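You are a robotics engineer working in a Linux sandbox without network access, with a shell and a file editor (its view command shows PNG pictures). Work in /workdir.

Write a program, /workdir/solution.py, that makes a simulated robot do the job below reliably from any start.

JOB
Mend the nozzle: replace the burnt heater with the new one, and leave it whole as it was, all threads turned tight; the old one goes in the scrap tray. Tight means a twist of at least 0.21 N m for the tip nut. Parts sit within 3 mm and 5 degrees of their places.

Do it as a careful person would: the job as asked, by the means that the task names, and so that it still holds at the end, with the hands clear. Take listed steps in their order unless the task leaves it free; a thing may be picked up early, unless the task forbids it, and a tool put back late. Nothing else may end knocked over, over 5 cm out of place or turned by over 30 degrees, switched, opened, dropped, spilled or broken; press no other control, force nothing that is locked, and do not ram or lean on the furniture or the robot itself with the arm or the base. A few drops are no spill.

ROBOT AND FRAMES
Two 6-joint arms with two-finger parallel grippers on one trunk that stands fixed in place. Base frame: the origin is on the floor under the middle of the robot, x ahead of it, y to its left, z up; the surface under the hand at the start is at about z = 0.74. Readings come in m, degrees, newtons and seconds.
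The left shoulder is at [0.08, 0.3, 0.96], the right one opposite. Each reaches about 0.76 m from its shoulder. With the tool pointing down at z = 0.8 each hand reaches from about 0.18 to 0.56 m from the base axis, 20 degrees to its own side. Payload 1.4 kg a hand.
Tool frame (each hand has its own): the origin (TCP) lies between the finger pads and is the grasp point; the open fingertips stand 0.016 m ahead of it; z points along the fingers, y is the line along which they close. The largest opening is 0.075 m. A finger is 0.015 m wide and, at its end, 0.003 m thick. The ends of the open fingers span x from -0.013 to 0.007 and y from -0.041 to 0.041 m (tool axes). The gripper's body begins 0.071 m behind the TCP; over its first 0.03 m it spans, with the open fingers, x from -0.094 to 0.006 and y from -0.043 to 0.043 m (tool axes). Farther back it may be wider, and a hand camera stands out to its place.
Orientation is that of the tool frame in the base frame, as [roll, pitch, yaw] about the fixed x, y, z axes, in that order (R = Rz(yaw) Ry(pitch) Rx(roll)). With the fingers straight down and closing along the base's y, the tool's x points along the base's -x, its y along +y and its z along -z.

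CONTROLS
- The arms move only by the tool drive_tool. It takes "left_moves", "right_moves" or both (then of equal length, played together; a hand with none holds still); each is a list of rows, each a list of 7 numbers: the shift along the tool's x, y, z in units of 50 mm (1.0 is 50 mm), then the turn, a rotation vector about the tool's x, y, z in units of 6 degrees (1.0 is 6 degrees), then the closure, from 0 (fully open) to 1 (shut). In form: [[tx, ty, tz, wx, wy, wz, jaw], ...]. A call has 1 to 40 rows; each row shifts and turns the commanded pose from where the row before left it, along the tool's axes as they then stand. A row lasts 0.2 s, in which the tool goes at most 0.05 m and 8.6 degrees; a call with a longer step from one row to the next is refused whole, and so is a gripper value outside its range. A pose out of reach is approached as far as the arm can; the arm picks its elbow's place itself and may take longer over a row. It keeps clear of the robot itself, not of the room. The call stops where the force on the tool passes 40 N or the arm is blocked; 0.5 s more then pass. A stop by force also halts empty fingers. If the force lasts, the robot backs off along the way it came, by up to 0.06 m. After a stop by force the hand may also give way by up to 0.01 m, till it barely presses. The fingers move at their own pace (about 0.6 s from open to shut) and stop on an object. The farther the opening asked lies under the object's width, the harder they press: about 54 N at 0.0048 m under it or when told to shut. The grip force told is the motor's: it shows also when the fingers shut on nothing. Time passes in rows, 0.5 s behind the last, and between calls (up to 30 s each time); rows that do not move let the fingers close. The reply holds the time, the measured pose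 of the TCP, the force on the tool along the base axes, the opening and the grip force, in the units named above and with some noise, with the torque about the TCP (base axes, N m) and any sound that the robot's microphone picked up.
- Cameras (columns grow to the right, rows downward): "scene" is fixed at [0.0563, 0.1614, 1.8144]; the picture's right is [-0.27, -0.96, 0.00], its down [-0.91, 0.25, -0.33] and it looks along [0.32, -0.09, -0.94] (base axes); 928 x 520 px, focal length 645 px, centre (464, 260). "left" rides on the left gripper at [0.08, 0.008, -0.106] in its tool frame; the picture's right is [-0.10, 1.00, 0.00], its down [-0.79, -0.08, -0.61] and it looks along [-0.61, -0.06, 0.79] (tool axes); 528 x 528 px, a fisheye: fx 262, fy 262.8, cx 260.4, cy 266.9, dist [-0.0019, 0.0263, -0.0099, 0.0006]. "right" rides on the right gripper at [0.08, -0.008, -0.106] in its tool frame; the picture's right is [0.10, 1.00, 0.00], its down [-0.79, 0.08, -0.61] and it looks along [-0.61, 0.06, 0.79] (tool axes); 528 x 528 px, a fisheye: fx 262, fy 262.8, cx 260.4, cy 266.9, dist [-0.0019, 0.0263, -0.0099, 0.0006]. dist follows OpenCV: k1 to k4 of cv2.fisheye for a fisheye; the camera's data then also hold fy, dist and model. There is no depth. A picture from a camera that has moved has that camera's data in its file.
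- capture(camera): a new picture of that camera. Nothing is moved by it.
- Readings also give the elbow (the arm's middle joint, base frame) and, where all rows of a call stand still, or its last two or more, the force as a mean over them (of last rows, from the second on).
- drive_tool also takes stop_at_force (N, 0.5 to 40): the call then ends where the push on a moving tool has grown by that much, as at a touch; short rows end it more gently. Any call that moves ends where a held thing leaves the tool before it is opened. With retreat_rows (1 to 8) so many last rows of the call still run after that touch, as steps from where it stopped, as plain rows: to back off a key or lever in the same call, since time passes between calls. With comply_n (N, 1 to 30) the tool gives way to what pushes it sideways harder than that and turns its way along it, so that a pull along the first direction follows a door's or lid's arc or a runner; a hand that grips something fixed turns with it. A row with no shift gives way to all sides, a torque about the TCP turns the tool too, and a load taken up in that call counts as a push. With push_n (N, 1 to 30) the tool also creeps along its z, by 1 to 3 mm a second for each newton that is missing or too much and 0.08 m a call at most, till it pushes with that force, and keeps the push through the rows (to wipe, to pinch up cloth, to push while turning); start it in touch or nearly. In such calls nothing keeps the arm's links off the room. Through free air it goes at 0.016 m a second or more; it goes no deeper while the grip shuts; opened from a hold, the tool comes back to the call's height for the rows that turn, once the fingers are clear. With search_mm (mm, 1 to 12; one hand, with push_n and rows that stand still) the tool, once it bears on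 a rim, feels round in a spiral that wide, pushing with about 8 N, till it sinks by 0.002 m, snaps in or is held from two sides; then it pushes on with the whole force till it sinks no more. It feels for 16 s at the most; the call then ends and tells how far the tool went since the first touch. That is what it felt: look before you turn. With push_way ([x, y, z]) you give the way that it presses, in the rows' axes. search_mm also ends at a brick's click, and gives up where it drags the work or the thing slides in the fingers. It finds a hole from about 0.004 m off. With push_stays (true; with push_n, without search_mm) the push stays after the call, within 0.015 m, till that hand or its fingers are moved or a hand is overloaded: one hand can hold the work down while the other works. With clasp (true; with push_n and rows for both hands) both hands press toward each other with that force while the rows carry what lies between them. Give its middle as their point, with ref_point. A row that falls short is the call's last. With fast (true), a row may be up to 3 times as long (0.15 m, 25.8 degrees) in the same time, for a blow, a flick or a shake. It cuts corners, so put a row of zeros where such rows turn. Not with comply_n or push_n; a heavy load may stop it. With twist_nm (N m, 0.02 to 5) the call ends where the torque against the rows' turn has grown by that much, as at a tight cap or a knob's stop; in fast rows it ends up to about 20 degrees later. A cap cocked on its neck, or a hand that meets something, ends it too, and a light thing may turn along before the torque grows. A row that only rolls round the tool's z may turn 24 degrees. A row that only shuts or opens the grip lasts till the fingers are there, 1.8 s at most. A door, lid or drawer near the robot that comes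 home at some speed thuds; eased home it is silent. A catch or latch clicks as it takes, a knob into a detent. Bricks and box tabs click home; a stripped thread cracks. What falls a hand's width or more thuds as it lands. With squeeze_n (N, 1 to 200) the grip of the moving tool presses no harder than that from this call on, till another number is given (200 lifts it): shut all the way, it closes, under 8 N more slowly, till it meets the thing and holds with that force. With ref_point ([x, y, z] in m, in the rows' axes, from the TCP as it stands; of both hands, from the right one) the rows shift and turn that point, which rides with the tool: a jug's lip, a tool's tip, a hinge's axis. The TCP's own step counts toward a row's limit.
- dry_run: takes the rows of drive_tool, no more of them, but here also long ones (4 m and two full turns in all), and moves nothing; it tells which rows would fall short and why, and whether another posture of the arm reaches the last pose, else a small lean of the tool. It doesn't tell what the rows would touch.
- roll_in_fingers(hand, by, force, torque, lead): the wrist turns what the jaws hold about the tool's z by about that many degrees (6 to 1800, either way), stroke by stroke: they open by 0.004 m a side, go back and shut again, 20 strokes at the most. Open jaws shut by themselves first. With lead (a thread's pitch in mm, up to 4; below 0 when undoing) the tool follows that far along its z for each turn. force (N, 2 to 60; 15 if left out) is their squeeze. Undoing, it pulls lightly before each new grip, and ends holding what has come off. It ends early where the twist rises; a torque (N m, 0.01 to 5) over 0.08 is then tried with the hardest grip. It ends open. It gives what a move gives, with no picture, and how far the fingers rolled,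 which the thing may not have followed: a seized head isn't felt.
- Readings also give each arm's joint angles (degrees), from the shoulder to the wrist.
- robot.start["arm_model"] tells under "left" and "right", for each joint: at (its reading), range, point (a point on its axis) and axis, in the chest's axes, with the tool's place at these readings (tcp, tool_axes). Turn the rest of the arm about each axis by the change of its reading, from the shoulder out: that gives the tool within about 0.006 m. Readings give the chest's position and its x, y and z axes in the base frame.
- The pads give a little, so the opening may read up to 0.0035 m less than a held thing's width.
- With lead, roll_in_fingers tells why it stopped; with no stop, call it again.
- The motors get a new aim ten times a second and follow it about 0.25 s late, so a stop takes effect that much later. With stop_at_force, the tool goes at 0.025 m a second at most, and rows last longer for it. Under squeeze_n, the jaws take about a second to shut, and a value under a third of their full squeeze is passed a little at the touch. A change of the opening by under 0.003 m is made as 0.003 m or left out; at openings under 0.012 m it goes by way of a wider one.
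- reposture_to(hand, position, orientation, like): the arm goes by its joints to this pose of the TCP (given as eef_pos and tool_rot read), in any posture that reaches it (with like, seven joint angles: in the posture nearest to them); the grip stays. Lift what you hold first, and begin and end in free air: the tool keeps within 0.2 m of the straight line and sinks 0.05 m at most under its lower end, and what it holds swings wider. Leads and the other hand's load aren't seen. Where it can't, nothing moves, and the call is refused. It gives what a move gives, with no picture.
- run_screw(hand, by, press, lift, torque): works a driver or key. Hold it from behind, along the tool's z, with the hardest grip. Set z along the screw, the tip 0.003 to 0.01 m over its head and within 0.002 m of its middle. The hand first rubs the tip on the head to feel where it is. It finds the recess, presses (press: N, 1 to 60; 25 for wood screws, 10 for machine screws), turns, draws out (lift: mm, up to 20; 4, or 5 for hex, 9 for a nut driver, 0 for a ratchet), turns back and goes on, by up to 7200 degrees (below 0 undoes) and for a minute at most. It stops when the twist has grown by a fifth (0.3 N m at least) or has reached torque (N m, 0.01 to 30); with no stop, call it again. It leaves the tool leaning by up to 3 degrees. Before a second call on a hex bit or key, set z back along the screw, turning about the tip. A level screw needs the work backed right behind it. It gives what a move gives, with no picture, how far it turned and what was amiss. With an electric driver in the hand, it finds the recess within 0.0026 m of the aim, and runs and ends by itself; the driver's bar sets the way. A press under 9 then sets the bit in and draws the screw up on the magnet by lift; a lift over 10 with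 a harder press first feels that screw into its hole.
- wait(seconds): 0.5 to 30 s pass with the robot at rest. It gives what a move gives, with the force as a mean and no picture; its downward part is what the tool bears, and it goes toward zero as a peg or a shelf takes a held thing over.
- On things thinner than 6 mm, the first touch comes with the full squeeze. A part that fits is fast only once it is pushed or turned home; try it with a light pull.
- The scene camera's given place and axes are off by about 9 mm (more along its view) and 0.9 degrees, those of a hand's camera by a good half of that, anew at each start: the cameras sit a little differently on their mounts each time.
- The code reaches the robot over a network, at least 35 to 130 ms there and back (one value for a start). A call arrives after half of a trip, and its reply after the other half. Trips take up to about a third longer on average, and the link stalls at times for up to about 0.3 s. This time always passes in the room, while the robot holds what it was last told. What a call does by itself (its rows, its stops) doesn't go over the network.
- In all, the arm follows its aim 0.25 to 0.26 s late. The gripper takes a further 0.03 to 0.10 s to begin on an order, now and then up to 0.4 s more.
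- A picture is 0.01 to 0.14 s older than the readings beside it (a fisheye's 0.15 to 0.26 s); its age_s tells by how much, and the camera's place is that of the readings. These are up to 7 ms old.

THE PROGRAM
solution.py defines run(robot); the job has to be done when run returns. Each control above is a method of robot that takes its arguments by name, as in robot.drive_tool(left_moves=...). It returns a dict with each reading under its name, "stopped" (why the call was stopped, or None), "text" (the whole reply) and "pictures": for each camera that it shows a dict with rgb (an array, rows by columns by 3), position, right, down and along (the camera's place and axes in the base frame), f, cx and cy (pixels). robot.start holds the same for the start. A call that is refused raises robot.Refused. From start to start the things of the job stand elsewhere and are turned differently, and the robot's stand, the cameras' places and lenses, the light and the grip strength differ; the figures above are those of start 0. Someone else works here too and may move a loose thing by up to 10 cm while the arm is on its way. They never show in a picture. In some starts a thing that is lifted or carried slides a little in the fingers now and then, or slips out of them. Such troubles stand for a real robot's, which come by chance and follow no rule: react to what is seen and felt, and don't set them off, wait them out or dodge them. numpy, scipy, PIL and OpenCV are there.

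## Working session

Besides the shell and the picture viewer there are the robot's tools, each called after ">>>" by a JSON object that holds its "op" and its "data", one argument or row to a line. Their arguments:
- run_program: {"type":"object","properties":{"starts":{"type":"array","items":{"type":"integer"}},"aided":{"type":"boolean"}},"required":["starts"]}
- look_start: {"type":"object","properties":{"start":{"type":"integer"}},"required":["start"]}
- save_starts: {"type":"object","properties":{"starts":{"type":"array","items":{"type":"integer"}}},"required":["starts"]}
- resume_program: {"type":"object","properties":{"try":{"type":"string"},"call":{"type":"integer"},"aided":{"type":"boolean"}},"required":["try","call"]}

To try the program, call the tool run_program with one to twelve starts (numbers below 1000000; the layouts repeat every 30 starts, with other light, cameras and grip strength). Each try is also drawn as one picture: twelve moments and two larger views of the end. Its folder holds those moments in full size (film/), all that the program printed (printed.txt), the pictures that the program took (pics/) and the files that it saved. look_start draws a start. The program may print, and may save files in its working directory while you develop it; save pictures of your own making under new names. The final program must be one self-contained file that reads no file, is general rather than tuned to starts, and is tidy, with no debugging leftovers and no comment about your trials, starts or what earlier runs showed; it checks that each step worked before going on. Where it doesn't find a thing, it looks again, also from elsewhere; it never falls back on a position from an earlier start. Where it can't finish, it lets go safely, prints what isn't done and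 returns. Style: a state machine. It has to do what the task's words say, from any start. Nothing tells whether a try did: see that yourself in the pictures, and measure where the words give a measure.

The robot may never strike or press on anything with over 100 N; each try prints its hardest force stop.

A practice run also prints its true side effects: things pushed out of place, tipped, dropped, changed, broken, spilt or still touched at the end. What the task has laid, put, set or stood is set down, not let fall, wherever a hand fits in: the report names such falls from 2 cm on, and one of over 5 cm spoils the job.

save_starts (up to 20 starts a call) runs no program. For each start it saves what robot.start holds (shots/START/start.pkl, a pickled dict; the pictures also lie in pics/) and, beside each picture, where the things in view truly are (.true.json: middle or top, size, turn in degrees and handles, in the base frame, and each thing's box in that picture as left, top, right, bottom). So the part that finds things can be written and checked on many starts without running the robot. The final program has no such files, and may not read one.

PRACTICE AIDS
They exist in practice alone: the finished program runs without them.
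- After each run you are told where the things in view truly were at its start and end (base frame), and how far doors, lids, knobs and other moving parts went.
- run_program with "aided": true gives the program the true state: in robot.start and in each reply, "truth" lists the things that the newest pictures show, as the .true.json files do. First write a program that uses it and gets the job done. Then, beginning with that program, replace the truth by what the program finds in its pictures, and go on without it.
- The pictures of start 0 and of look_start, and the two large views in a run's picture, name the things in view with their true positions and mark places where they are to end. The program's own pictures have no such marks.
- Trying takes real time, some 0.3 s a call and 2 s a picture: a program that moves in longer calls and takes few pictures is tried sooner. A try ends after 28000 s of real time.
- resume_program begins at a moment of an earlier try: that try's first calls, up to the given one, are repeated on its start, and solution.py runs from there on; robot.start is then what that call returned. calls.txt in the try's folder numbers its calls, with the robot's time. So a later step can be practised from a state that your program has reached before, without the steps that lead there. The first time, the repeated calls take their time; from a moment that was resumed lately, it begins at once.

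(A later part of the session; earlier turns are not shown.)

```bash
cd /workdir/dev && cat f_job.py
```

```text
# ---------------------------------------------------------------------------
# The job, as a state machine: each state returns the next one
# ---------------------------------------------------------------------------
ORDER = [NEW_HEATER, TUBE, RING, NUT, CAP]
TILTS = (20, 25, 30, 35)
SQUEEZE = 40
OVER_POST = POST_TOP + 0.022
OVER_TABLE = 0.065
THREAD_PITCH = 1.5 * MM
THREAD_END = NUT.seat + 9.5 * MM
NUT_TORQUE = 0.45
MOST_TROUBLES = 14
MOST_STATES = 160


class Job:
    def __init__(self, robot):
        self.arms = [Arm(robot, "left"), Arm(robot, "right")]
        self.room = Room()
        self.fixture = None
        self.tray = None
        self.stack = [OLD_HEATER, TUBE, RING, NUT, CAP]
        self.loose = {}
        self.scrapped = False
        self.tight = False
        self.part = None
        self.troubles = 0

    def run(self, state):
        for _ in range(MOST_STATES):
            try:
                state = state()
            except Trouble as trouble:
                print(f"Trouble: {trouble}.")
                self.troubles += 1
                state = self.recover if self.troubles < MOST_TROUBLES else None
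            if state is None:
                break

    # -- What is known ------------------------------------------------------
    @property
    def post(self):
        return self.fixture[:3, 3]

    @property
    def worker(self):
        return self.arms[0]

    def lay(self, part, where):
        self.loose[part] = where
        self.room.put(part, apply(where, part.hull))

    def forget(self, part):
        self.loose.pop(part, None)
        self.room.solids.pop(part, None)

    def post_site(self, part):
        return Site(self.post + part.seat * UP, OVER_POST - part.seat, ("post",))

    def table_site(self, part, foot):
        return Site(foot, OVER_TABLE, (part,))

    def tray_sites(self):
        """The tray's middle, and the place in it that is nearest to the arm at work."""
        nearest = np.clip(apply(inverse(self.tray), self.arm.base), [-0.025, -0.012, 0], [0.025, 0.012, 0])
        return [Site(apply(self.tray, spot + TRAY_FLOOR * UP), OVER_TABLE, ("tray", OLD_HEATER))
                for spot in (np.zeros(3), nearest)]

    def first_fit(self, arm, hold, sites):
        """The first of some sites that the arm can serve with a hold, and its heading there."""
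        for site in sites:
            heading = self.room.heading_for(arm, hold, site)
            if heading is not None:
                return site, heading
        return None

    # -- Looking ------------------------------------------------------------
    def look(self):
        """Take a picture, and learn from it how the part sits in the hand and where the hand is."""
        arm = self.arm
        picture = arm.photo()
        if arm.hold:
            where, arm.hold.shown = find_in_hand(picture, arm.hold.part, arm.load, arm.pose)
            if arm.hold.shown > 0.55:
                arm.hold.inhand = inverse(arm.pose) @ where
            picture = picture.covered([apply(inverse(arm.mount) @ arm.hold.inhand, arm.hold.part.hull)])
        for reaches in ((5, 3, 2, 2), (20, 12, 8, 5, 3, 2, 2)):
            seen, marks = fit_hand(picture, arm.pose, arm.mount, self.fixture, STACK, reaches)
            picture.sighted = marks >= 150
            if picture.sighted:
                arm.calibration.learn(arm.q, arm.play, seen)
                picture.pose = arm.pose @ arm.mount
                break
        self.room.see(picture)
        return picture

    def vantages(self, target):
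        """Take the hand to places from which its camera sees the table round a target."""
        arm = self.arm
        radial, distance = arm.heading_to(target), length((target - arm.base)[:2])
        for back, swivel in ((0.06, 0), (0.02, 50), (0.02, -45), (0.13, 0)):
            point = arm.base + np.clip(distance - back, 0.3, 0.48) * direction(radial)
            tool = hand_at([*point[:2], TABLE_Z + 0.21], radial + swivel, 22)
            if arm.joints_for(tool) is not None and self.room.clearances(tool, hand_balls(arm.gap)).min() > 0.02:
                self.room.travel(arm, tool)
                yield

    def register(self, target):
        """Find the fixture with an arm that hasn't seen it yet; the first sight of it fixes its place."""
        arm = self.arm
        for _ in self.vantages(target):
            picture = arm.photo()
            guess, score = find_plate(picture)
            if score < 0.2:
                continue
            seen, marks = fit_hand(picture, arm.pose, arm.mount, guess, STACK, (16, 10, 6, 4, 3, 2, 2))
            if marks < 90:
                continue
            if self.fixture is None:
                self.fixture = nudged(seen, difference(arm.pose, seen) * [1, 1, 0, 0, 0, 1]) @ inverse(seen) @ guess
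            if guess[:3, 0] @ self.fixture[:3, 0] < 0:
                guess = guess @ pose(rotation=turn([0, 0, 180]))
            arm.calibration.learn(arm.q, arm.play, self.fixture @ inverse(guess) @ seen)
            return True
        return False

    def stow(self, arm):
        side = math.copysign(1, arm.base[1])
        self.room.travel(arm, hand_at([0.33, side * 0.42, TABLE_Z + 0.215], side * 24, 10))

    def use(self, arm):
        """Hand the space over the table to one arm."""
        if arm is not self.arm:
            self.stow(self.arm)
            self.arm = arm
        if self.fixture is not None and not arm.calibration.sightings and not self.register(self.post):
            raise Trouble(f"the {arm.side} camera doesn't find the fixture")

    def spot(self, picture, part, around, radius, fallen=False):
        """Whether the picture shows a loose part near a point; if so its place is noted."""
        others = [other.middle(where) for other, where in self.loose.items() if other is not part]
        for score, where in search_part(picture, part, around, radius, fallen):
            middle = part.middle(where)
            if score > 0.28 and all(length((middle - other)[:2]) > 0.02 for other in others + [self.post]):
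                self.lay(part, where)
                return True
        return False

    def spot_tray(self, picture):
        tray, score = find_tray(picture)
        if score > 0.35:
            self.tray = tray
            self.room.put("tray", apply(tray, TRAY))
        return score > 0.35

    def on_post(self, part, levels):
        """Look at the post: the part's level and pose on it."""
        where, share = find_on_post(self.look(), part, self.post, levels)
        if share < 0.4:
            raise Trouble(f"the {part.name} doesn't show on the post")
        return where[2, 3] - TABLE_Z, where

    # -- Handling -----------------------------------------------------------
    def grip(self, part, squeeze=SQUEEZE):
        self.arm.relax()
        self.arm.set_gap(0.0, squeeze_n=squeeze)
        if not self.arm.grips(part):
            raise Trouble(f"the jaws shut to {self.arm.gap / MM:.1f} mm, not on the {part.name}")

    def lower(self, foot, heading, step):
        """Lower the held part toward foot until it meets something; how far above foot it then is."""
        arm = self.arm
        aim = arm.load[2, 3] - foot[2]
        while aim > -0.012 and arm.load[2, 3] - foot[2] - aim < 3.5 * MM:
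            aim -= step
            arm.move(arm.hold.tool(foot + aim * UP, heading), step=step)
        return arm.load[2, 3] - foot[2]

    def let_go(self, rise):
        arm = self.arm
        part, arm.hold = arm.hold.part, None
        arm.relax()
        arm.set_gap(open_gap(part))
        arm.move(raised(arm.pose, rise))

    def set_down(self, site, heading):
        """Stand the held part on a level surface, and return where it was left."""
        arm = self.arm
        arm.move(arm.hold.tool(site.foot + 7 * MM * UP, heading))
        height = self.lower(site.foot, heading, 3 * MM)
        if abs(height) > 8 * MM:
            raise Trouble(f"the {arm.hold.part.name} came to rest {height / MM:.0f} mm off the surface")
        where = pose([*arm.load[:2, 3], site.foot[2]], turn([0, 0, heading]))
        self.let_go(site.rise)
        return where

    def stroke_range(self):
        """The hold, and the headings between which the hand can turn the nut."""
        arm, body = self.worker, hand_balls(open_gap(NUT))
        radial = arm.heading_to(self.post)
        for span, tilt, offset in itertools.product((120, 60), (15, 20, 25), (0, -10, 10, -20, 20, -30, 30)):
            hold = Hold.planned(NUT, tilt)
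            headings = radial + offset + np.linspace(-span / 2, span / 2, 5)
            tools = [hold.tool(self.post + level * UP, heading) for heading in headings for level in (NUT.seat, POST_TOP)]
            if (all(self.room.clearances(tool, body, ("post",)).min() > 0.015 for tool in tools)
                    and all(arm.joints_for(tool) is not None for tool in tools)):
                return hold, headings[0], headings[-1]
        raise Trouble("the hand has no room to turn the nut")

    def swing(self, hold, level, heading, **options):
        """Turn the hand about the post to a heading."""
        arm = self.arm
        start = heading + wrapped(arm.heading - heading)
        count = max(1, math.ceil(abs(heading - start) / (20 if options.get("fast") else 7.5)))
        goals = [hold.tool(self.post + level * UP, h) for h in np.linspace(start, heading, count + 1)[1:]]
        return arm.move(*goals, swing=25, **options)

    def nut_place(self, level):
        """The nut's level and the heading of its corners, as the camera sees them."""
        level, where = self.on_post(NUT, level + np.arange(-4, 4.1, 0.5) * MM)
        return level, bearing(where[:3, 0])

    # -- States -------------------------------------------------------------
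    def survey(self):
        """Find the fixture, and from round it the leaflet, the tray and the new heater."""
        for arm in self.arms:
            arm.move(raised(arm.pose, max(0.0, TABLE_Z + 0.215 - arm.pose[2, 3])))
        self.stow(self.arms[1])
        for arm in self.arms:
            if self.fixture is None:
                self.use(arm)
                self.register(np.array([0.44, math.copysign(0.18, arm.base[1]), TABLE_Z]))
        if self.fixture is None:
            print("The nozzle is nowhere to be seen.")
            return None
        for name, points in FIXTURE_HULLS.items():
            self.room.put(name, apply(self.fixture, points))
        self.arms.sort(key=lambda arm: length(self.post - arm.base))
        self.use(self.worker)
        pictures = []
        for _ in self.vantages(self.post):
            pictures.append(self.look())
            leaflet, score = find_leaflet(pictures)
            if score > 0.3:
                self.room.put("leaflet", apply(leaflet, LEAFLET))
            self.spot_tray(pictures[-1])
            if NEW_HEATER not in self.loose:
                self.spot(pictures[-1], NEW_HEATER, self.post, 0.35)
        return self.choose

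    def choose(self):
        if self.fixture is None:
            return self.survey
        if self.arm.hold:
            return self.deliver
        missing = [part for part in ORDER + [OLD_HEATER] if part not in self.stack and part not in self.loose]
        if missing or self.tray is None:
            self.part = missing[0] if missing else None
            return self.seek
        if OLD_HEATER in self.stack:
            self.part = self.stack[-1]
            return self.unscrew if self.part is NUT else self.take_off
        if self.stack[-1:] == [NUT] and not self.tight:
            return self.tighten
        if self.scrapped and self.stack == ORDER:
            return self.inspect
        self.part = ORDER[len(self.stack)] if self.scrapped else OLD_HEATER
        return self.pick_up

    def seek(self):
        """Look all over the table for the part, or for the tray."""
        part = self.part
        for arm, across in itertools.product(list(self.arms), (None, 0.3, 0.0)):
            self.use(arm)
            target = self.post if across is None else np.array([0.45, math.copysign(across, arm.base[1]), TABLE_Z])
            for _ in self.vantages(target):
                picture = self.look()
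                if self.spot(picture, part, target, 0.35, fallen=True) if part else self.spot_tray(picture):
                    return self.choose
        print(f"The {part.name if part else 'scrap tray'} is nowhere to be seen.")
        return None

    def take_off(self):
        """Grip the topmost part and draw it off the post."""
        part, arm = self.part, self.worker
        self.use(arm)
        site = self.post_site(part)
        holds = [Hold.planned(part, tilt) for tilt in TILTS]
        if part is OLD_HEATER:
            holds.sort(key=lambda hold: self.first_fit(arm, hold, self.tray_sites()) is None)
        hold = next((hold for hold in holds if self.first_fit(arm, hold, [site])), None)
        if hold is None:
            raise Trouble(f"the hand has no room to take off the {part.name}")
        heading = self.room.heading_for(arm, hold, site)
        arm.set_gap(open_gap(part))
        self.room.travel(arm, hold.tool(self.post + (OVER_POST + 0.01 - part.grip) * UP, heading))
        self.on_post(part, [part.seat])
        arm.move(hold.tool(site.foot + 0.004 * UP, heading))
        self.look()
        arm.settle(hold.tool(site.foot, heading))
        self.grip(part)
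        arm.hold = Hold.taken(part, site.foot, arm.pose)
        return self.draw_off

    def draw_off(self):
        """Lift the held part straight up until it is clear of the post."""
        arm, part = self.arm, self.arm.hold.part
        self.stack.remove(part)
        arm.move(arm.hold.tool(self.post + OVER_POST * UP, arm.heading), step=0.008)
        if arm.load[2, 3] < TABLE_Z + POST_TOP + 5 * MM:
            raise Trouble(f"the {part.name} doesn't come off")
        self.look()
        return self.deliver

    def unscrew(self):
        """Turn the nut back stroke by stroke, until it comes up at a light pull."""
        arm = self.worker
        self.use(arm)
        hold, low, high = self.stroke_range()
        arm.set_gap(open_gap(NUT))
        self.room.travel(arm, hold.tool(self.post + (POST_TOP + 0.015) * UP, (low + high) / 2))
        level, corners = self.nut_place(NUT.seat + 4 * MM)
        arm.move(hold.tool(self.post + level * UP, (low + high) / 2))
        self.tight = False
        for stroke in range(round(3600 / (high - low))):
            heading = low + (corners - low + 8) % 60 - 8
            self.swing(hold, level, heading, fast=True)
            if stroke % 4 == 0:
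                level, corners = self.nut_place(level)
                heading += wrapped(corners - heading, 60)
                arm.settle(hold.tool(self.post + level * UP, heading), 1.2)
            self.grip(NUT, 50)
            level += THREAD_PITCH * (high - heading) / 360
            self.swing(hold, level, high)
            if level > THREAD_END - 1.5 * MM:
                before = arm.pose
                arm.move(hold.tool(self.post + (level + 0.01) * UP, high))
                if arm.pose[2, 3] > before[2, 3] + 5 * MM:
                    arm.hold = Hold.taken(NUT, self.post + level * UP, before)
                    return self.draw_off
                arm.relax()
            corners = arm.heading
            arm.set_gap(open_gap(NUT))
        raise Trouble("the tip nut doesn't come off its thread")

    def pick_up(self):
        """Take the part off the table, with the arm that can also bring it to its place if there is one."""
        part = self.part
        arm, hold, heading = self.plan_pick(part)
        if arm is not self.arm:
            self.use(arm)
            return self.pick_up
        arm.set_gap(open_gap(part))
        for rise, radius in ((OVER_TABLE, 0.125), (max(part.height - part.grip, 0) + 0.018, 0.025)):
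            foot = self.loose[part][:3, 3]
            goal = hold.tool(foot + rise * UP, heading)
            self.room.travel(arm, goal) if rise == OVER_TABLE else arm.move(goal)
            picture = self.look()
            if not (self.spot(picture, part, foot, 0.025) or self.spot(picture, part, foot, 0.125)):
                self.forget(part)
                raise Trouble(f"the {part.name} isn't where it was")
            if length(self.loose[part][:3, 3] - foot) > 0.012:
                arm.move(hold.tool(foot + OVER_TABLE * UP, heading))
                return self.pick_up
        where = self.loose[part]
        if part is NUT:
            heading += wrapped(bearing(where[:3, 0]) - heading, 60)
        arm.settle(hold.tool(where[:3, 3], heading))
        self.grip(part)
        arm.hold = Hold.taken(part, where[:3, 3], arm.pose)
        self.forget(part)
        arm.move(hold.tool(where[:3, 3] + OVER_TABLE * UP, heading))
        self.look()
        return self.deliver

    def plan_pick(self, part):
        where = self.loose[part]
        source = self.table_site(part, where[:3, 3])
        flats = bearing(where[:3, 0]) if part is NUT else None
        plans = []
        for arm, tilt in itertools.product(self.arms, TILTS):
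            hold = Hold.planned(part, tilt)
            heading = self.room.heading_for(arm, hold, source, flats)
            if heading is None:
                continue
            goals = self.tray_sites() if part is OLD_HEATER else [self.post_site(part)] * (arm is self.worker)
            if self.first_fit(arm, hold, goals):
                return arm, hold, heading
            plans.append((arm, hold, heading))
        if not plans:
            raise Trouble(f"no hand can get at the {part.name}")
        return plans[0]

    def deliver(self):
        arm, part = self.arm, self.arm.hold.part
        if part is OLD_HEATER:
            return self.scrap if self.first_fit(arm, arm.hold, self.tray_sites()) else self.park
        if arm is self.worker and self.scrapped and part is ORDER[len(self.stack)]:
            return self.put_on
        return self.park

    def park(self):
        """Stand the held part on bare table; one that the other arm has to take goes between the arms."""
        arm, part = self.arm, self.arm.hold.part
        shared = part is OLD_HEATER or arm is not self.worker
        ideal = np.array([0.36, 0, TABLE_Z]) if shared else self.post + [-0.06, math.copysign(0.14, arm.base[1]), 0]
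        for spot in sorted(self.room.free_spots(), key=lambda spot: length(spot - ideal))[:60]:
            site = self.table_site(part, spot)
            heading = self.room.heading_for(arm, arm.hold, site)
            takers = self.arms if shared else [arm]
            if heading is not None and all(self.first_fit(taker, Hold.planned(part, 25), [site]) for taker in takers):
                break
        else:
            raise Trouble(f"there is no bare place for the {part.name}")
        self.room.travel(arm, arm.hold.tool(spot + site.rise * UP, heading))
        self.look()
        if not self.room.is_bare(spot):
            return self.park
        where = self.set_down(site, heading)
        if not self.spot(self.look(), part, where[:3, 3], 0.025):
            raise Trouble(f"the {part.name} doesn't stand where it was put")
        return self.choose

    def scrap(self):
        """Stand the burnt heater in the tray."""
        arm = self.arm
        for _ in range(2):
            plan = self.first_fit(arm, arm.hold, self.tray_sites())
            if plan is None:
                return self.deliver
            site, heading = plan
            self.room.travel(arm, arm.hold.tool(site.foot + site.rise * UP, heading))
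            before = self.tray
            if not self.spot_tray(self.look()):
                raise Trouble("the scrap tray isn't where it was")
            if length((self.tray - before)[:3, 3]) < 8 * MM:
                break
        else:
            return self.scrap
        self.lay(OLD_HEATER, self.set_down(site, heading))
        self.scrapped = True
        return self.choose

    def put_on(self):
        """Thread the held part onto the post and lower it to its seat."""
        arm, hold = self.arm, self.arm.hold
        part, site = hold.part, self.post_site(hold.part)
        heading = self.room.heading_for(arm, hold, site)
        if heading is None:
            return self.park
        self.room.travel(arm, hold.tool(self.post + OVER_POST * UP, heading))
        self.look()
        arm.settle(hold.tool(self.post + (POST_TOP + 6 * MM) * UP, heading), 1.5)
        if not self.look().sighted or hold.shown < 0.55:
            raise Trouble(f"the post or the {part.name} in the hand doesn't show clearly")
        rest = {NUT: THREAD_END, CAP: CAP.seat + 4 * MM}.get(part, part.seat)
        level = part.entry + 3 * MM
        arm.move(hold.tool(self.post + (level + 2 * MM) * UP, heading), step=0.006)
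        for aside in ((0, 0), (0, 0), (1.5, 0), (-1.5, 0), (0, 1.5), (0, -1.5)):
            axis = self.post + turn([0, 0, heading]) @ [*aside, 0] * MM
            arm.settle(hold.tool(axis + level * UP, heading))
            reached = rest + self.lower(axis + rest * UP, heading, 4 * MM)
            if reached < rest + 2.5 * MM:
                return {NUT: self.start_nut, CAP: self.press_cap}.get(part, self.leave_on)
            level = reached + 5 * MM
            arm.move(hold.tool(axis + level * UP, heading))
            self.look()
        raise Trouble(f"the {part.name} stops {(reached - rest) / MM:.0f} mm above its seat")

    def leave_on(self):
        """Let go of the part on the post, and see that it is on its seat."""
        arm, part = self.arm, self.arm.hold.part
        self.stack.append(part)
        self.let_go(TABLE_Z + OVER_POST + 0.01 - arm.pose[2, 3])
        level, _ = self.on_post(part, part.seat + np.arange(-2, 8) * MM)
        if abs(level - part.seat) > 2.5 * MM:
            raise Trouble(f"the {part.name} sits {(level - part.seat) / MM:.0f} mm off its seat")
        return self.choose

    def start_nut(self):
        """Give the nut its first turn, pressing lightly."""
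        arm, hold = self.arm, self.arm.hold
        _, low, _ = self.stroke_range()
        self.swing(hold, arm.load[2, 3] - TABLE_Z - 3 * MM, low)
        self.stack.append(NUT)
        self.let_go(0.0)
        return self.tighten

    def tighten(self):
        """Run the nut down stroke by stroke, then turn it in small steps until it takes the torque."""
        arm = self.worker
        hold, low, high = self.stroke_range()
        level, corners = self.nut_place(THREAD_END - 3 * MM)
        for stroke in range(round(3600 / (high - low))):
            heading = high - (high - corners + 8) % 60 + 8
            self.swing(hold, level, heading, fast=True)
            if stroke % 4 == 0:
                level, corners = self.nut_place(level)
                heading += wrapped(corners - heading, 60)
                arm.settle(hold.tool(self.post + level * UP, heading), 1.2)
            self.grip(NUT, 40)
            level = max(NUT.seat, level - THREAD_PITCH * (heading - low) / 360)
            if level > NUT.seat + 1.2 * MM:
                self.swing(hold, level - 2 * MM, low)
            else:
                while heading > low and not self.tight:
                    heading -= 3 if arm.lag[5] < -1.0 else 12
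                    self.swing(hold, level - 1 * MM, heading)
                    self.tight = arm.torque[2] > NUT_TORQUE and arm.lag[5] < -2.3 or arm.gap > NUT.width + 1 * MM
            arm.relax()
            corners = arm.heading
            arm.set_gap(open_gap(NUT))
            if self.tight:
                arm.move(raised(arm.pose, POST_TOP + 0.015 - level))
                level, _ = self.nut_place(level)
                if level > NUT.seat + 2 * MM:
                    raise Trouble(f"the tip nut is fast {(level - NUT.seat) / MM:.0f} mm above its seat")
                return self.choose
        raise Trouble("the tip nut doesn't get tight")

    def press_cap(self):
        """Push the cap down the tip until it clicks."""
        arm, hold = self.arm, self.arm.hold
        heading = arm.heading
        for depth in range(4, 45, 4):
            arm.move(hold.tool(self.post + (CAP.seat - depth * MM) * UP, heading))
            if "click" in arm.text:
                break
        return self.leave_on

    def inspect(self):
        return None

    def recover(self):
        return None


def run(robot):
    job = Job(robot)
    job.run(job.survey)
```

```bash
cd /workdir/dev && cat b_vision.py c_things.py
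```

```text
# ---------------------------------------------------------------------------
# Pictures, and fitting the outlines of known shapes to them
# ---------------------------------------------------------------------------
# What falls off from inside a shape to outside it; ANY is any change of colour.
GREEN = np.array([-0.3, 1.0, -0.7])
DARK = np.array([-0.3, -0.6, -0.1])
RED = np.array([0.7, -0.8, -0.7])
COPPER = np.array([0.8, -0.1, -0.9])
ANY = np.zeros(3)

CELL = 4 * MM
FLOOR = np.stack(np.meshgrid(np.arange(0.16, 0.92, CELL), np.arange(-0.56, 0.62, CELL), [TABLE_Z]), -1)[:, :, 0]


class Picture:
    """A hand camera's picture; pose is the camera's place in the room."""

    def __init__(self, data):
        self.data = data
        self.rgb = np.asarray(data["rgb"], np.float32)
        axes = np.array([data["right"], data["down"], data["along"]], float).T
        self.pose = pose(data["position"], Rotation.from_matrix(axes).as_matrix())
        self.focal = np.array([data["f"], data.get("fy", data["f"])], float)
        self.centre = np.array([data["cx"], data["cy"]], float)
        self.dist = np.array(data["dist"], float)
        self.size = np.array(self.rgb.shape[1::-1])
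        self.covers = []

    def project(self, points):
        """Pixels of points that are given in the camera's frame."""
        radius = np.hypot(points[..., 0], points[..., 1]) + 1e-12
        theta = np.arctan2(radius, points[..., 2])
        k, t2 = self.dist, theta * theta
        theta = theta * (1 + t2 * (k[0] + t2 * (k[1] + t2 * (k[2] + t2 * k[3]))))
        pixels = points[..., :2] * (theta / radius)[..., None] * self.focal + self.centre
        return np.where(points[..., 2:] > 0, pixels, -1000.0)

    def pixels(self, points):
        """Pixels of points that are given in the room."""
        return self.project(apply(inverse(self.pose), points))

    def shows(self, pixels, margin=5):
        inside = (pixels > margin).all(-1) & (pixels < self.size - 1 - margin).all(-1)
        return inside & (np.linalg.norm(pixels - self.size / 2, axis=-1) < 0.525 * self.size[0] - margin)

    def covered(self, solids):
        """The same picture, with more solids hiding the room."""
        other = Picture(self.data)
        other.pose, other.covers = self.pose, self.covers + [(points, None) for points in solids]
        return other

    @cached_property
    def open_view(self):
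        """1 where the picture shows the room, 0 where the hand or its load is."""
        view = self.shows(np.stack(np.meshgrid(*map(np.arange, self.size)), -1)).astype(np.float32)
        for points, _ in self.covers:
            corners = silhouette(points)[0]
            ways = np.roll(corners, -1, 0) - corners
            line = corners[:, None] + np.linspace(0, 1, 8)[:, None] * ways[:, None]
            cv2.fillPoly(view, [np.round(self.project(line.reshape(-1, 3))).astype(np.int32)], 0)
        return cv2.erode(view, np.ones((7, 7), np.uint8))

    @cached_property
    def tones(self):
        """Lightness, warmth and greenness, each as a logarithm against the table's colour."""
        pixels = self.pixels(FLOOR[20:-20:3, 15:100:3])
        colours = sample(self.rgb, pixels)[sample(self.open_view, pixels) > 0.5]
        table = np.median(colours if len(colours) > 50 else self.rgb.reshape(-1, 3), 0)
        ratio = np.log((cv2.GaussianBlur(self.rgb, (0, 0), 0.8) + 8) / (table + 8))
        red, green, blue = ratio.transpose(2, 0, 1)
        return np.dstack([(red + green + blue) / 3, red - blue, green - (red + blue) / 2])

    @cached_property
    def grain(self):
        """The direction of edges as (cos, sin) of twice their normal's angle, short where faint."""
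        smooth = cv2.GaussianBlur(np.log(self.rgb + 25), (0, 0), 0.9)
        dx, dy = cv2.Sobel(smooth, cv2.CV_32F, 1, 0), cv2.Sobel(smooth, cv2.CV_32F, 0, 1)
        tensor = np.dstack([(dx * dx).sum(2), (dy * dy).sum(2), (dx * dy).sum(2)])
        xx, yy, xy = cv2.GaussianBlur(tensor, (0, 0), 1.0).transpose(2, 0, 1)
        return np.dstack([xx - yy, 2 * xy]) * (self.open_view / (xx + yy + 0.04))[..., None]

    def edges(self, pixels, normals, colours, reach):
        """Along each outward normal, the place where that colour falls off most."""
        steps = np.arange(-reach - 1.5, reach + 1.51, 0.5)
        line = pixels[:, None] + steps[None, :, None] * normals[:, None]
        along = np.stack([-normals[:, 1], normals[:, 0]], 1)[:, None]
        profile = sum(sample(self.rgb, line + aside * along) for aside in (-0.8, 0, 0.8)) / 3
        change = profile[:, :-4] - profile[:, 4:]
        fall = np.where(colours.any(1)[:, None], np.einsum("nsc,nc->ns", change, colours),
                        np.linalg.norm(change, axis=2) * 0.7)
        best = np.argmax(fall[:, 1:-1], 1) + 1
        before, peak, after = (fall[np.arange(len(best)), best + k] for k in (-1, 0, 1))
        offset = steps[best + 2] + 0.25 * (before - after) / np.minimum(before - 2 * peak + after, -1e-6)
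        found = (peak >= before) & (peak >= after) & (peak > 6)
        return pixels + np.where(found, offset, 0)[:, None] * normals, found


def sample(image, pixels):
    """Values of an image at a two-dimensional array of pixels."""
    pixels = np.asarray(pixels, np.float32)
    return cv2.remap(np.asarray(image, np.float32), pixels[..., 0], pixels[..., 1], cv2.INTER_LINEAR)


def circle(radius, z, corners=36, centre=(0, 0)):
    angles = np.arange(corners) * 2 * math.pi / corners
    return np.stack([centre[0] + radius * np.cos(angles), centre[1] + radius * np.sin(angles),
                     np.full(corners, float(z))], 1) * MM


def lathe(*profile, **shape):
    """Corner points of a convex solid from (radius, height) pairs in mm."""
    return np.vstack([circle(radius, z, **shape) for radius, z in profile])


def block(half_x, half_y, low, high):
    return np.array([[x, y, z] for z in (low, high) for x in (-half_x, half_x) for y in (-half_y, half_y)]) * MM


def placed_solids(where, solids):
    return [(apply(where, points), colour) for points, colour in solids]


def silhouette(points):
    """Outline of a convex solid seen from the origin, and its edges' inward normals."""
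    ahead = unit(points.mean(0))
    across = unit(np.cross(ahead, [0.31, 0.9, 0.1]))
    local = points @ np.array([across, np.cross(ahead, across), ahead]).T
    flat = (1000 * local[:, :2] / np.maximum(local[:, 2:], 1e-4)).astype(np.float32)
    outline = points[cv2.convexHull(flat, returnPoints=False)[:, 0]]
    normals = unit(np.cross(outline, np.roll(outline, -1, 0)))
    return outline, normals * np.sign(normals @ ahead)[:, None]


def outline_marks(picture, solids, spacing=2.5):
    """Visible points on the outlines of solids: points, pixel normals, colours.

    A solid is (corner points in the camera's frame, colour). Later solids hide
    earlier ones; one without a colour only hides.
    """
    outlines = [silhouette(points) for points, _ in solids]
    marks = [(np.zeros((0, 3)), np.zeros((0, 2)), np.zeros((0, 3)))]
    for k, (corners, colour) in enumerate(solids):
        if colour is None or corners[:, 2].min() <= 0:
            continue
        first, inward = outlines[k]
        second = np.roll(first, -1, 0)
        lengths = np.linalg.norm(picture.project(first) - picture.project(second), axis=1) + 1e-9
        ends = np.r_[0, np.cumsum(lengths)]
        places = np.arange(spacing / 2, min(ends[-1], 3000), spacing)
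        edge = np.searchsorted(ends, places) - 1
        way = second[edge] - first[edge]
        points = first[edge] + ((places - ends[edge]) / lengths[edge])[:, None] * way
        pixels = picture.project(points)
        along = unit(picture.project(points + 1e-3 * way) - pixels)
        normals = np.stack([along[:, 1], -along[:, 0]], 1)
        normals *= -np.sign(((picture.project(points + 1e-4 * inward[edge]) - pixels) * normals).sum(1))[:, None]
        seen = picture.shows(pixels)
        for _, cover in outlines[k + 1:]:
            seen &= (unit(points) @ cover.T).min(1) < -2.5 / picture.focal[0]
        marks.append((points[seen], normals[seen], np.tile(colour, (seen.sum(), 1))))
    return [np.vstack(column) for column in zip(*marks)]


def fit_outline(picture, marks_at, placing, spread, reaches):
    """Fit the values from which placing makes a pose in the camera's frame.

    Returns the values, the number of marks that lie on an edge, and their share.
    """
    spread = np.asarray(spread, float)
    values = np.zeros(len(spread))
    hits, total = 0, 1
    for reach in reaches:
        placed = placing(values * spread)
        points, normals, colours = marks_at(placed)
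        if len(points) < 8:
            return values * spread, 0, 0.0
        pixels, found = picture.edges(picture.project(points), normals, colours, reach)
        own = apply(inverse(placed), points)[found]
        pixels, normals, total = pixels[found], normals[found], len(points)
        soft = max(0.35, reach / 6)

        def misses(v):
            return ((picture.project(apply(placing(v * spread), own)) - pixels) * normals).sum(1)

        for _ in range(5):
            miss = misses(values)
            jac = np.stack([(misses(values + 1e-3 * e) - miss) / 1e-3 for e in np.eye(len(values))], 1)
            weight = 1 / (soft ** 2 + miss ** 2) / 4
            normal = jac.T @ (jac * weight[:, None]) + np.eye(len(values))
            values = values - np.linalg.solve(normal, jac.T @ (weight * miss) + values)
        hits = int((np.abs(misses(values)) < 0.8).sum())
    return values * spread, hits, hits / total


# One finger's outline as the hand camera sees it (mm, tool frame, y from the pad's face).
FINGER_OUTLINE = np.array([[-48.14, 1.93, -35.72], [-6.39, -0.11, 12.8], [6.23, 0.22, 15.16],
                           [7.43, 2.59, 14.4], [7.61, 7.4, -13.24], [7.53, 23.43, -51.61]]) * MM
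FINGER_TIP = np.vstack([FINGER_OUTLINE[1:5], np.array([[7.5, 0, -13], [-29, 1, -13], [-29, 7, -13]]) * MM])
FINGER_ROOT = np.vstack([FINGER_OUTLINE[[0, 4, 5]], np.array([[7.5, 0, -13], [-29, 1, -13], [7.5, 2, -70],
                                                              [7.5, 26, -70], [-75, 2, -70], [-75, 26, -70]]) * MM])
PALM = block(52, 60, -85, -58) + [-42 * MM, 0, 0]
GRIP_POINT = np.array([0.0, 0.0, 7 * MM])


def on_finger(points, side, gap):
    return points * [1, side, 1] + [0, side * gap / 2, 0]


def hand_solids(gap):
    """The hand in the tool's frame, as solids that hide things."""
    fingers = [on_finger(piece, side, gap) for side in (1, -1) for piece in (FINGER_TIP, FINGER_ROOT)]
    return [(points, None) for points in fingers + [PALM]]


def fit_mount(picture, mount, gap):
    """Where the camera really sits on the hand, from the open fingers' outlines."""
    def marks_at(tool):
        points, normals = [], []
        for side in (1, -1):
            corners = apply(tool, on_finger(FINGER_OUTLINE, side, gap))
            for edge, (count, begin, end) in enumerate([(34, 0.15, 1), (7, 0, 1), (3, 0, 1), (14, 0, 1), (28, 0, 0.9)]):
                way = corners[edge + 1] - corners[edge]
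                line = corners[edge] + np.outer(begin + (end - begin) * (np.arange(count) + 0.5) / count, way)
                along = unit(picture.project(line + 1e-3 * way) - picture.project(line))
                points.append(line)
                normals.append(side * np.stack([along[:, 1], -along[:, 0]], 1))
        points = np.vstack(points)
        return points, np.vstack(normals), np.tile([-0.2, -0.4, -0.4], (len(points), 1))

    def placing(step):
        return inverse(mount @ nudged(np.eye(4), step))

    spread = [3 * MM, 3 * MM, 6 * MM, 0.32, 0.32, 0.32]
    step, _, share = fit_outline(picture, marks_at, placing, spread, (24, 16, 10, 6, 3, 2, 2))
    return inverse(placing(step)), share


# ---------------------------------------------------------------------------
# The things of the job, and how they are found
# ---------------------------------------------------------------------------
# The fixture, in a frame on the post's axis at the table's level.
FIXTURE = ([(block(44.8, 75, 0, 9.9), GREEN)]
           + [(lathe((6.3, 10), (6.3, 16), corners=6, centre=(x, y)), DARK) for x in (-28, 28) for y in (-58.15, 58.15)]
           + [(block(35.7, 35.7, 10, 30.2), DARK), (lathe((24, 30), (24, 50)), None)])
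FIXTURE_HULLS = {"plate": block(45, 75, 0, 16), "block": np.vstack([block(36, 36, 0, 31), circle(25, 51, 8)]),
                 "post": lathe((19, 50), (19, 131), (10, 151), corners=12)}
STACK = [(lathe((18.5, 50), (18.5, 118), (12, 150)), None)]
BARE_TIP = [(lathe((18.5, 50), (18.5, 131)), None), (lathe((6, 131), (6, 140), (0.4, 151)), COPPER)]
POST_TOP = 151 * MM
STUD_TOP = 131 * MM


PEDESTAL = block(180, 600, -100, 150) + TABLE_Z * UP
TRAY = block(65, 50, 0, 28)
TRAY_FLOOR = 4 * MM
LEAFLET = np.vstack([block(97, 210, 0, 1), block(1, 210, 264, 265)])


def on_floor(picture, mask, height=0.0):
    """A picture's mask as it falls on the table's grid."""
    return sample(mask * picture.open_view, picture.pixels(FLOOR + height * UP))


def find_pattern(cells, radius, weights, yaws):
    """The pose at which weights(x, y) best match marked cells of the table, and a score up to 1."""
    count = math.ceil(radius / CELL)
    reach = np.arange(-count, count + 1) * CELL
    around = np.stack(np.meshgrid(reach, reach), -1)
    best = (None, 0.0)
    for yaw in yaws:
        pattern = np.float32(weights(*(around @ turn([0, 0, yaw])[:2, :2]).transpose(2, 0, 1)))
        score = cv2.filter2D(np.float32(cells), -1, pattern / (pattern > 0).sum(), borderType=cv2.BORDER_CONSTANT)
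        cell = np.unravel_index(score.argmax(), score.shape)
        if score[cell] > best[1]:
            best = (pose(FLOOR[cell], turn([0, 0, yaw])), float(score[cell]))
    return best


def find_slab(cells, half_x, half_y, hollow=0.0):
    def weights(x, y):
        beyond = np.maximum(abs(x) - half_x, abs(y) - half_y)
        return ((beyond < 0) & (np.maximum(abs(x), abs(y)) >= hollow)) * 1.0 - ((beyond > 0) & (beyond < 0.02))

    return find_pattern(cells, math.hypot(half_x, half_y) + 0.025, weights, range(-90, 90, 4))


def find_plate(picture):
    _, warmth, green = picture.tones.transpose(2, 0, 1)
    return find_slab(on_floor(picture, (green > 0.25) & (warmth < 0.5), 0.01), 0.045, 0.075, hollow=0.036)


def find_tray(picture):
    """The tray's pose from its colour and its outline, and a score up to 1."""
    _, warmth, green = picture.tones.transpose(2, 0, 1)
    red = (green < -0.15) & (warmth > 0.6)
    guess, score = find_slab(on_floor(picture, red) * on_floor(picture, red, 0.028), 0.065, 0.05)
    if score < 0.3:
        return None, 0.0

    def placing(step):
        return inverse(picture.pose) @ nudged(guess, step)

    def marks_at(where):
        return outline_marks(picture, [(apply(where, TRAY), RED)] + picture.covers)

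    step, hits, share = fit_outline(picture, marks_at, placing, [0.01, 0.01, 0.002, 0, 0, 5], (8, 5, 3, 3))
    return nudged(guess, step), min(score, share, hits / 100)


def bare_table(picture):
    """The cells that a picture shows, and those of them that are bare table."""
    light, warmth, green = picture.tones.transpose(2, 0, 1)
    plain = (light > -0.6) & (light < 0.42) & (np.abs(warmth) < 0.14) & (np.abs(green) < 0.08)
    plain &= np.linalg.norm(picture.grain, axis=2) < 0.4
    return on_floor(picture, 1.0) > 0.9, on_floor(picture, plain) > 0.5


def find_leaflet(pictures):
    """The leaflet's foot, from the straight edge where the table gives way to paper."""
    def weights(x, y):
        depth = x + 0.089
        return np.sign(depth) * np.where(abs(y) < 0.21, 1, -1 * (depth > 0)) * (abs(depth) < 0.04) * (abs(y) < 0.24)

    paper = np.any([on_floor(picture, picture.tones[..., 0] > 0.35) > 0.5 for picture in pictures], 0)
    paper = cv2.morphologyEx(np.uint8(paper), cv2.MORPH_OPEN, np.ones((2, 2), np.uint8))
    paper = cv2.morphologyEx(paper, cv2.MORPH_CLOSE, np.ones((9, 9), np.uint8))
    bare = np.any([bare_table(picture)[1] for picture in pictures], 0)
    return find_pattern(paper * ~bare, 0.28, weights, range(-44, 45, 2))


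def fit_hand(picture, hand, mount, fixture, solids, reaches):
    """The hand's real pose from the fixture's outline, and on how many marks that rests."""
    def placing(step):
        return inverse(nudged(hand, step) @ mount) @ fixture

    def marks_at(where):
        return outline_marks(picture, placed_solids(where, FIXTURE + solids) + picture.covers)

    step, hits, share = fit_outline(picture, marks_at, placing, [10 * MM] * 3 + [3] * 3, reaches)
    return nudged(hand, step), hits if share > 0.62 else 0
```

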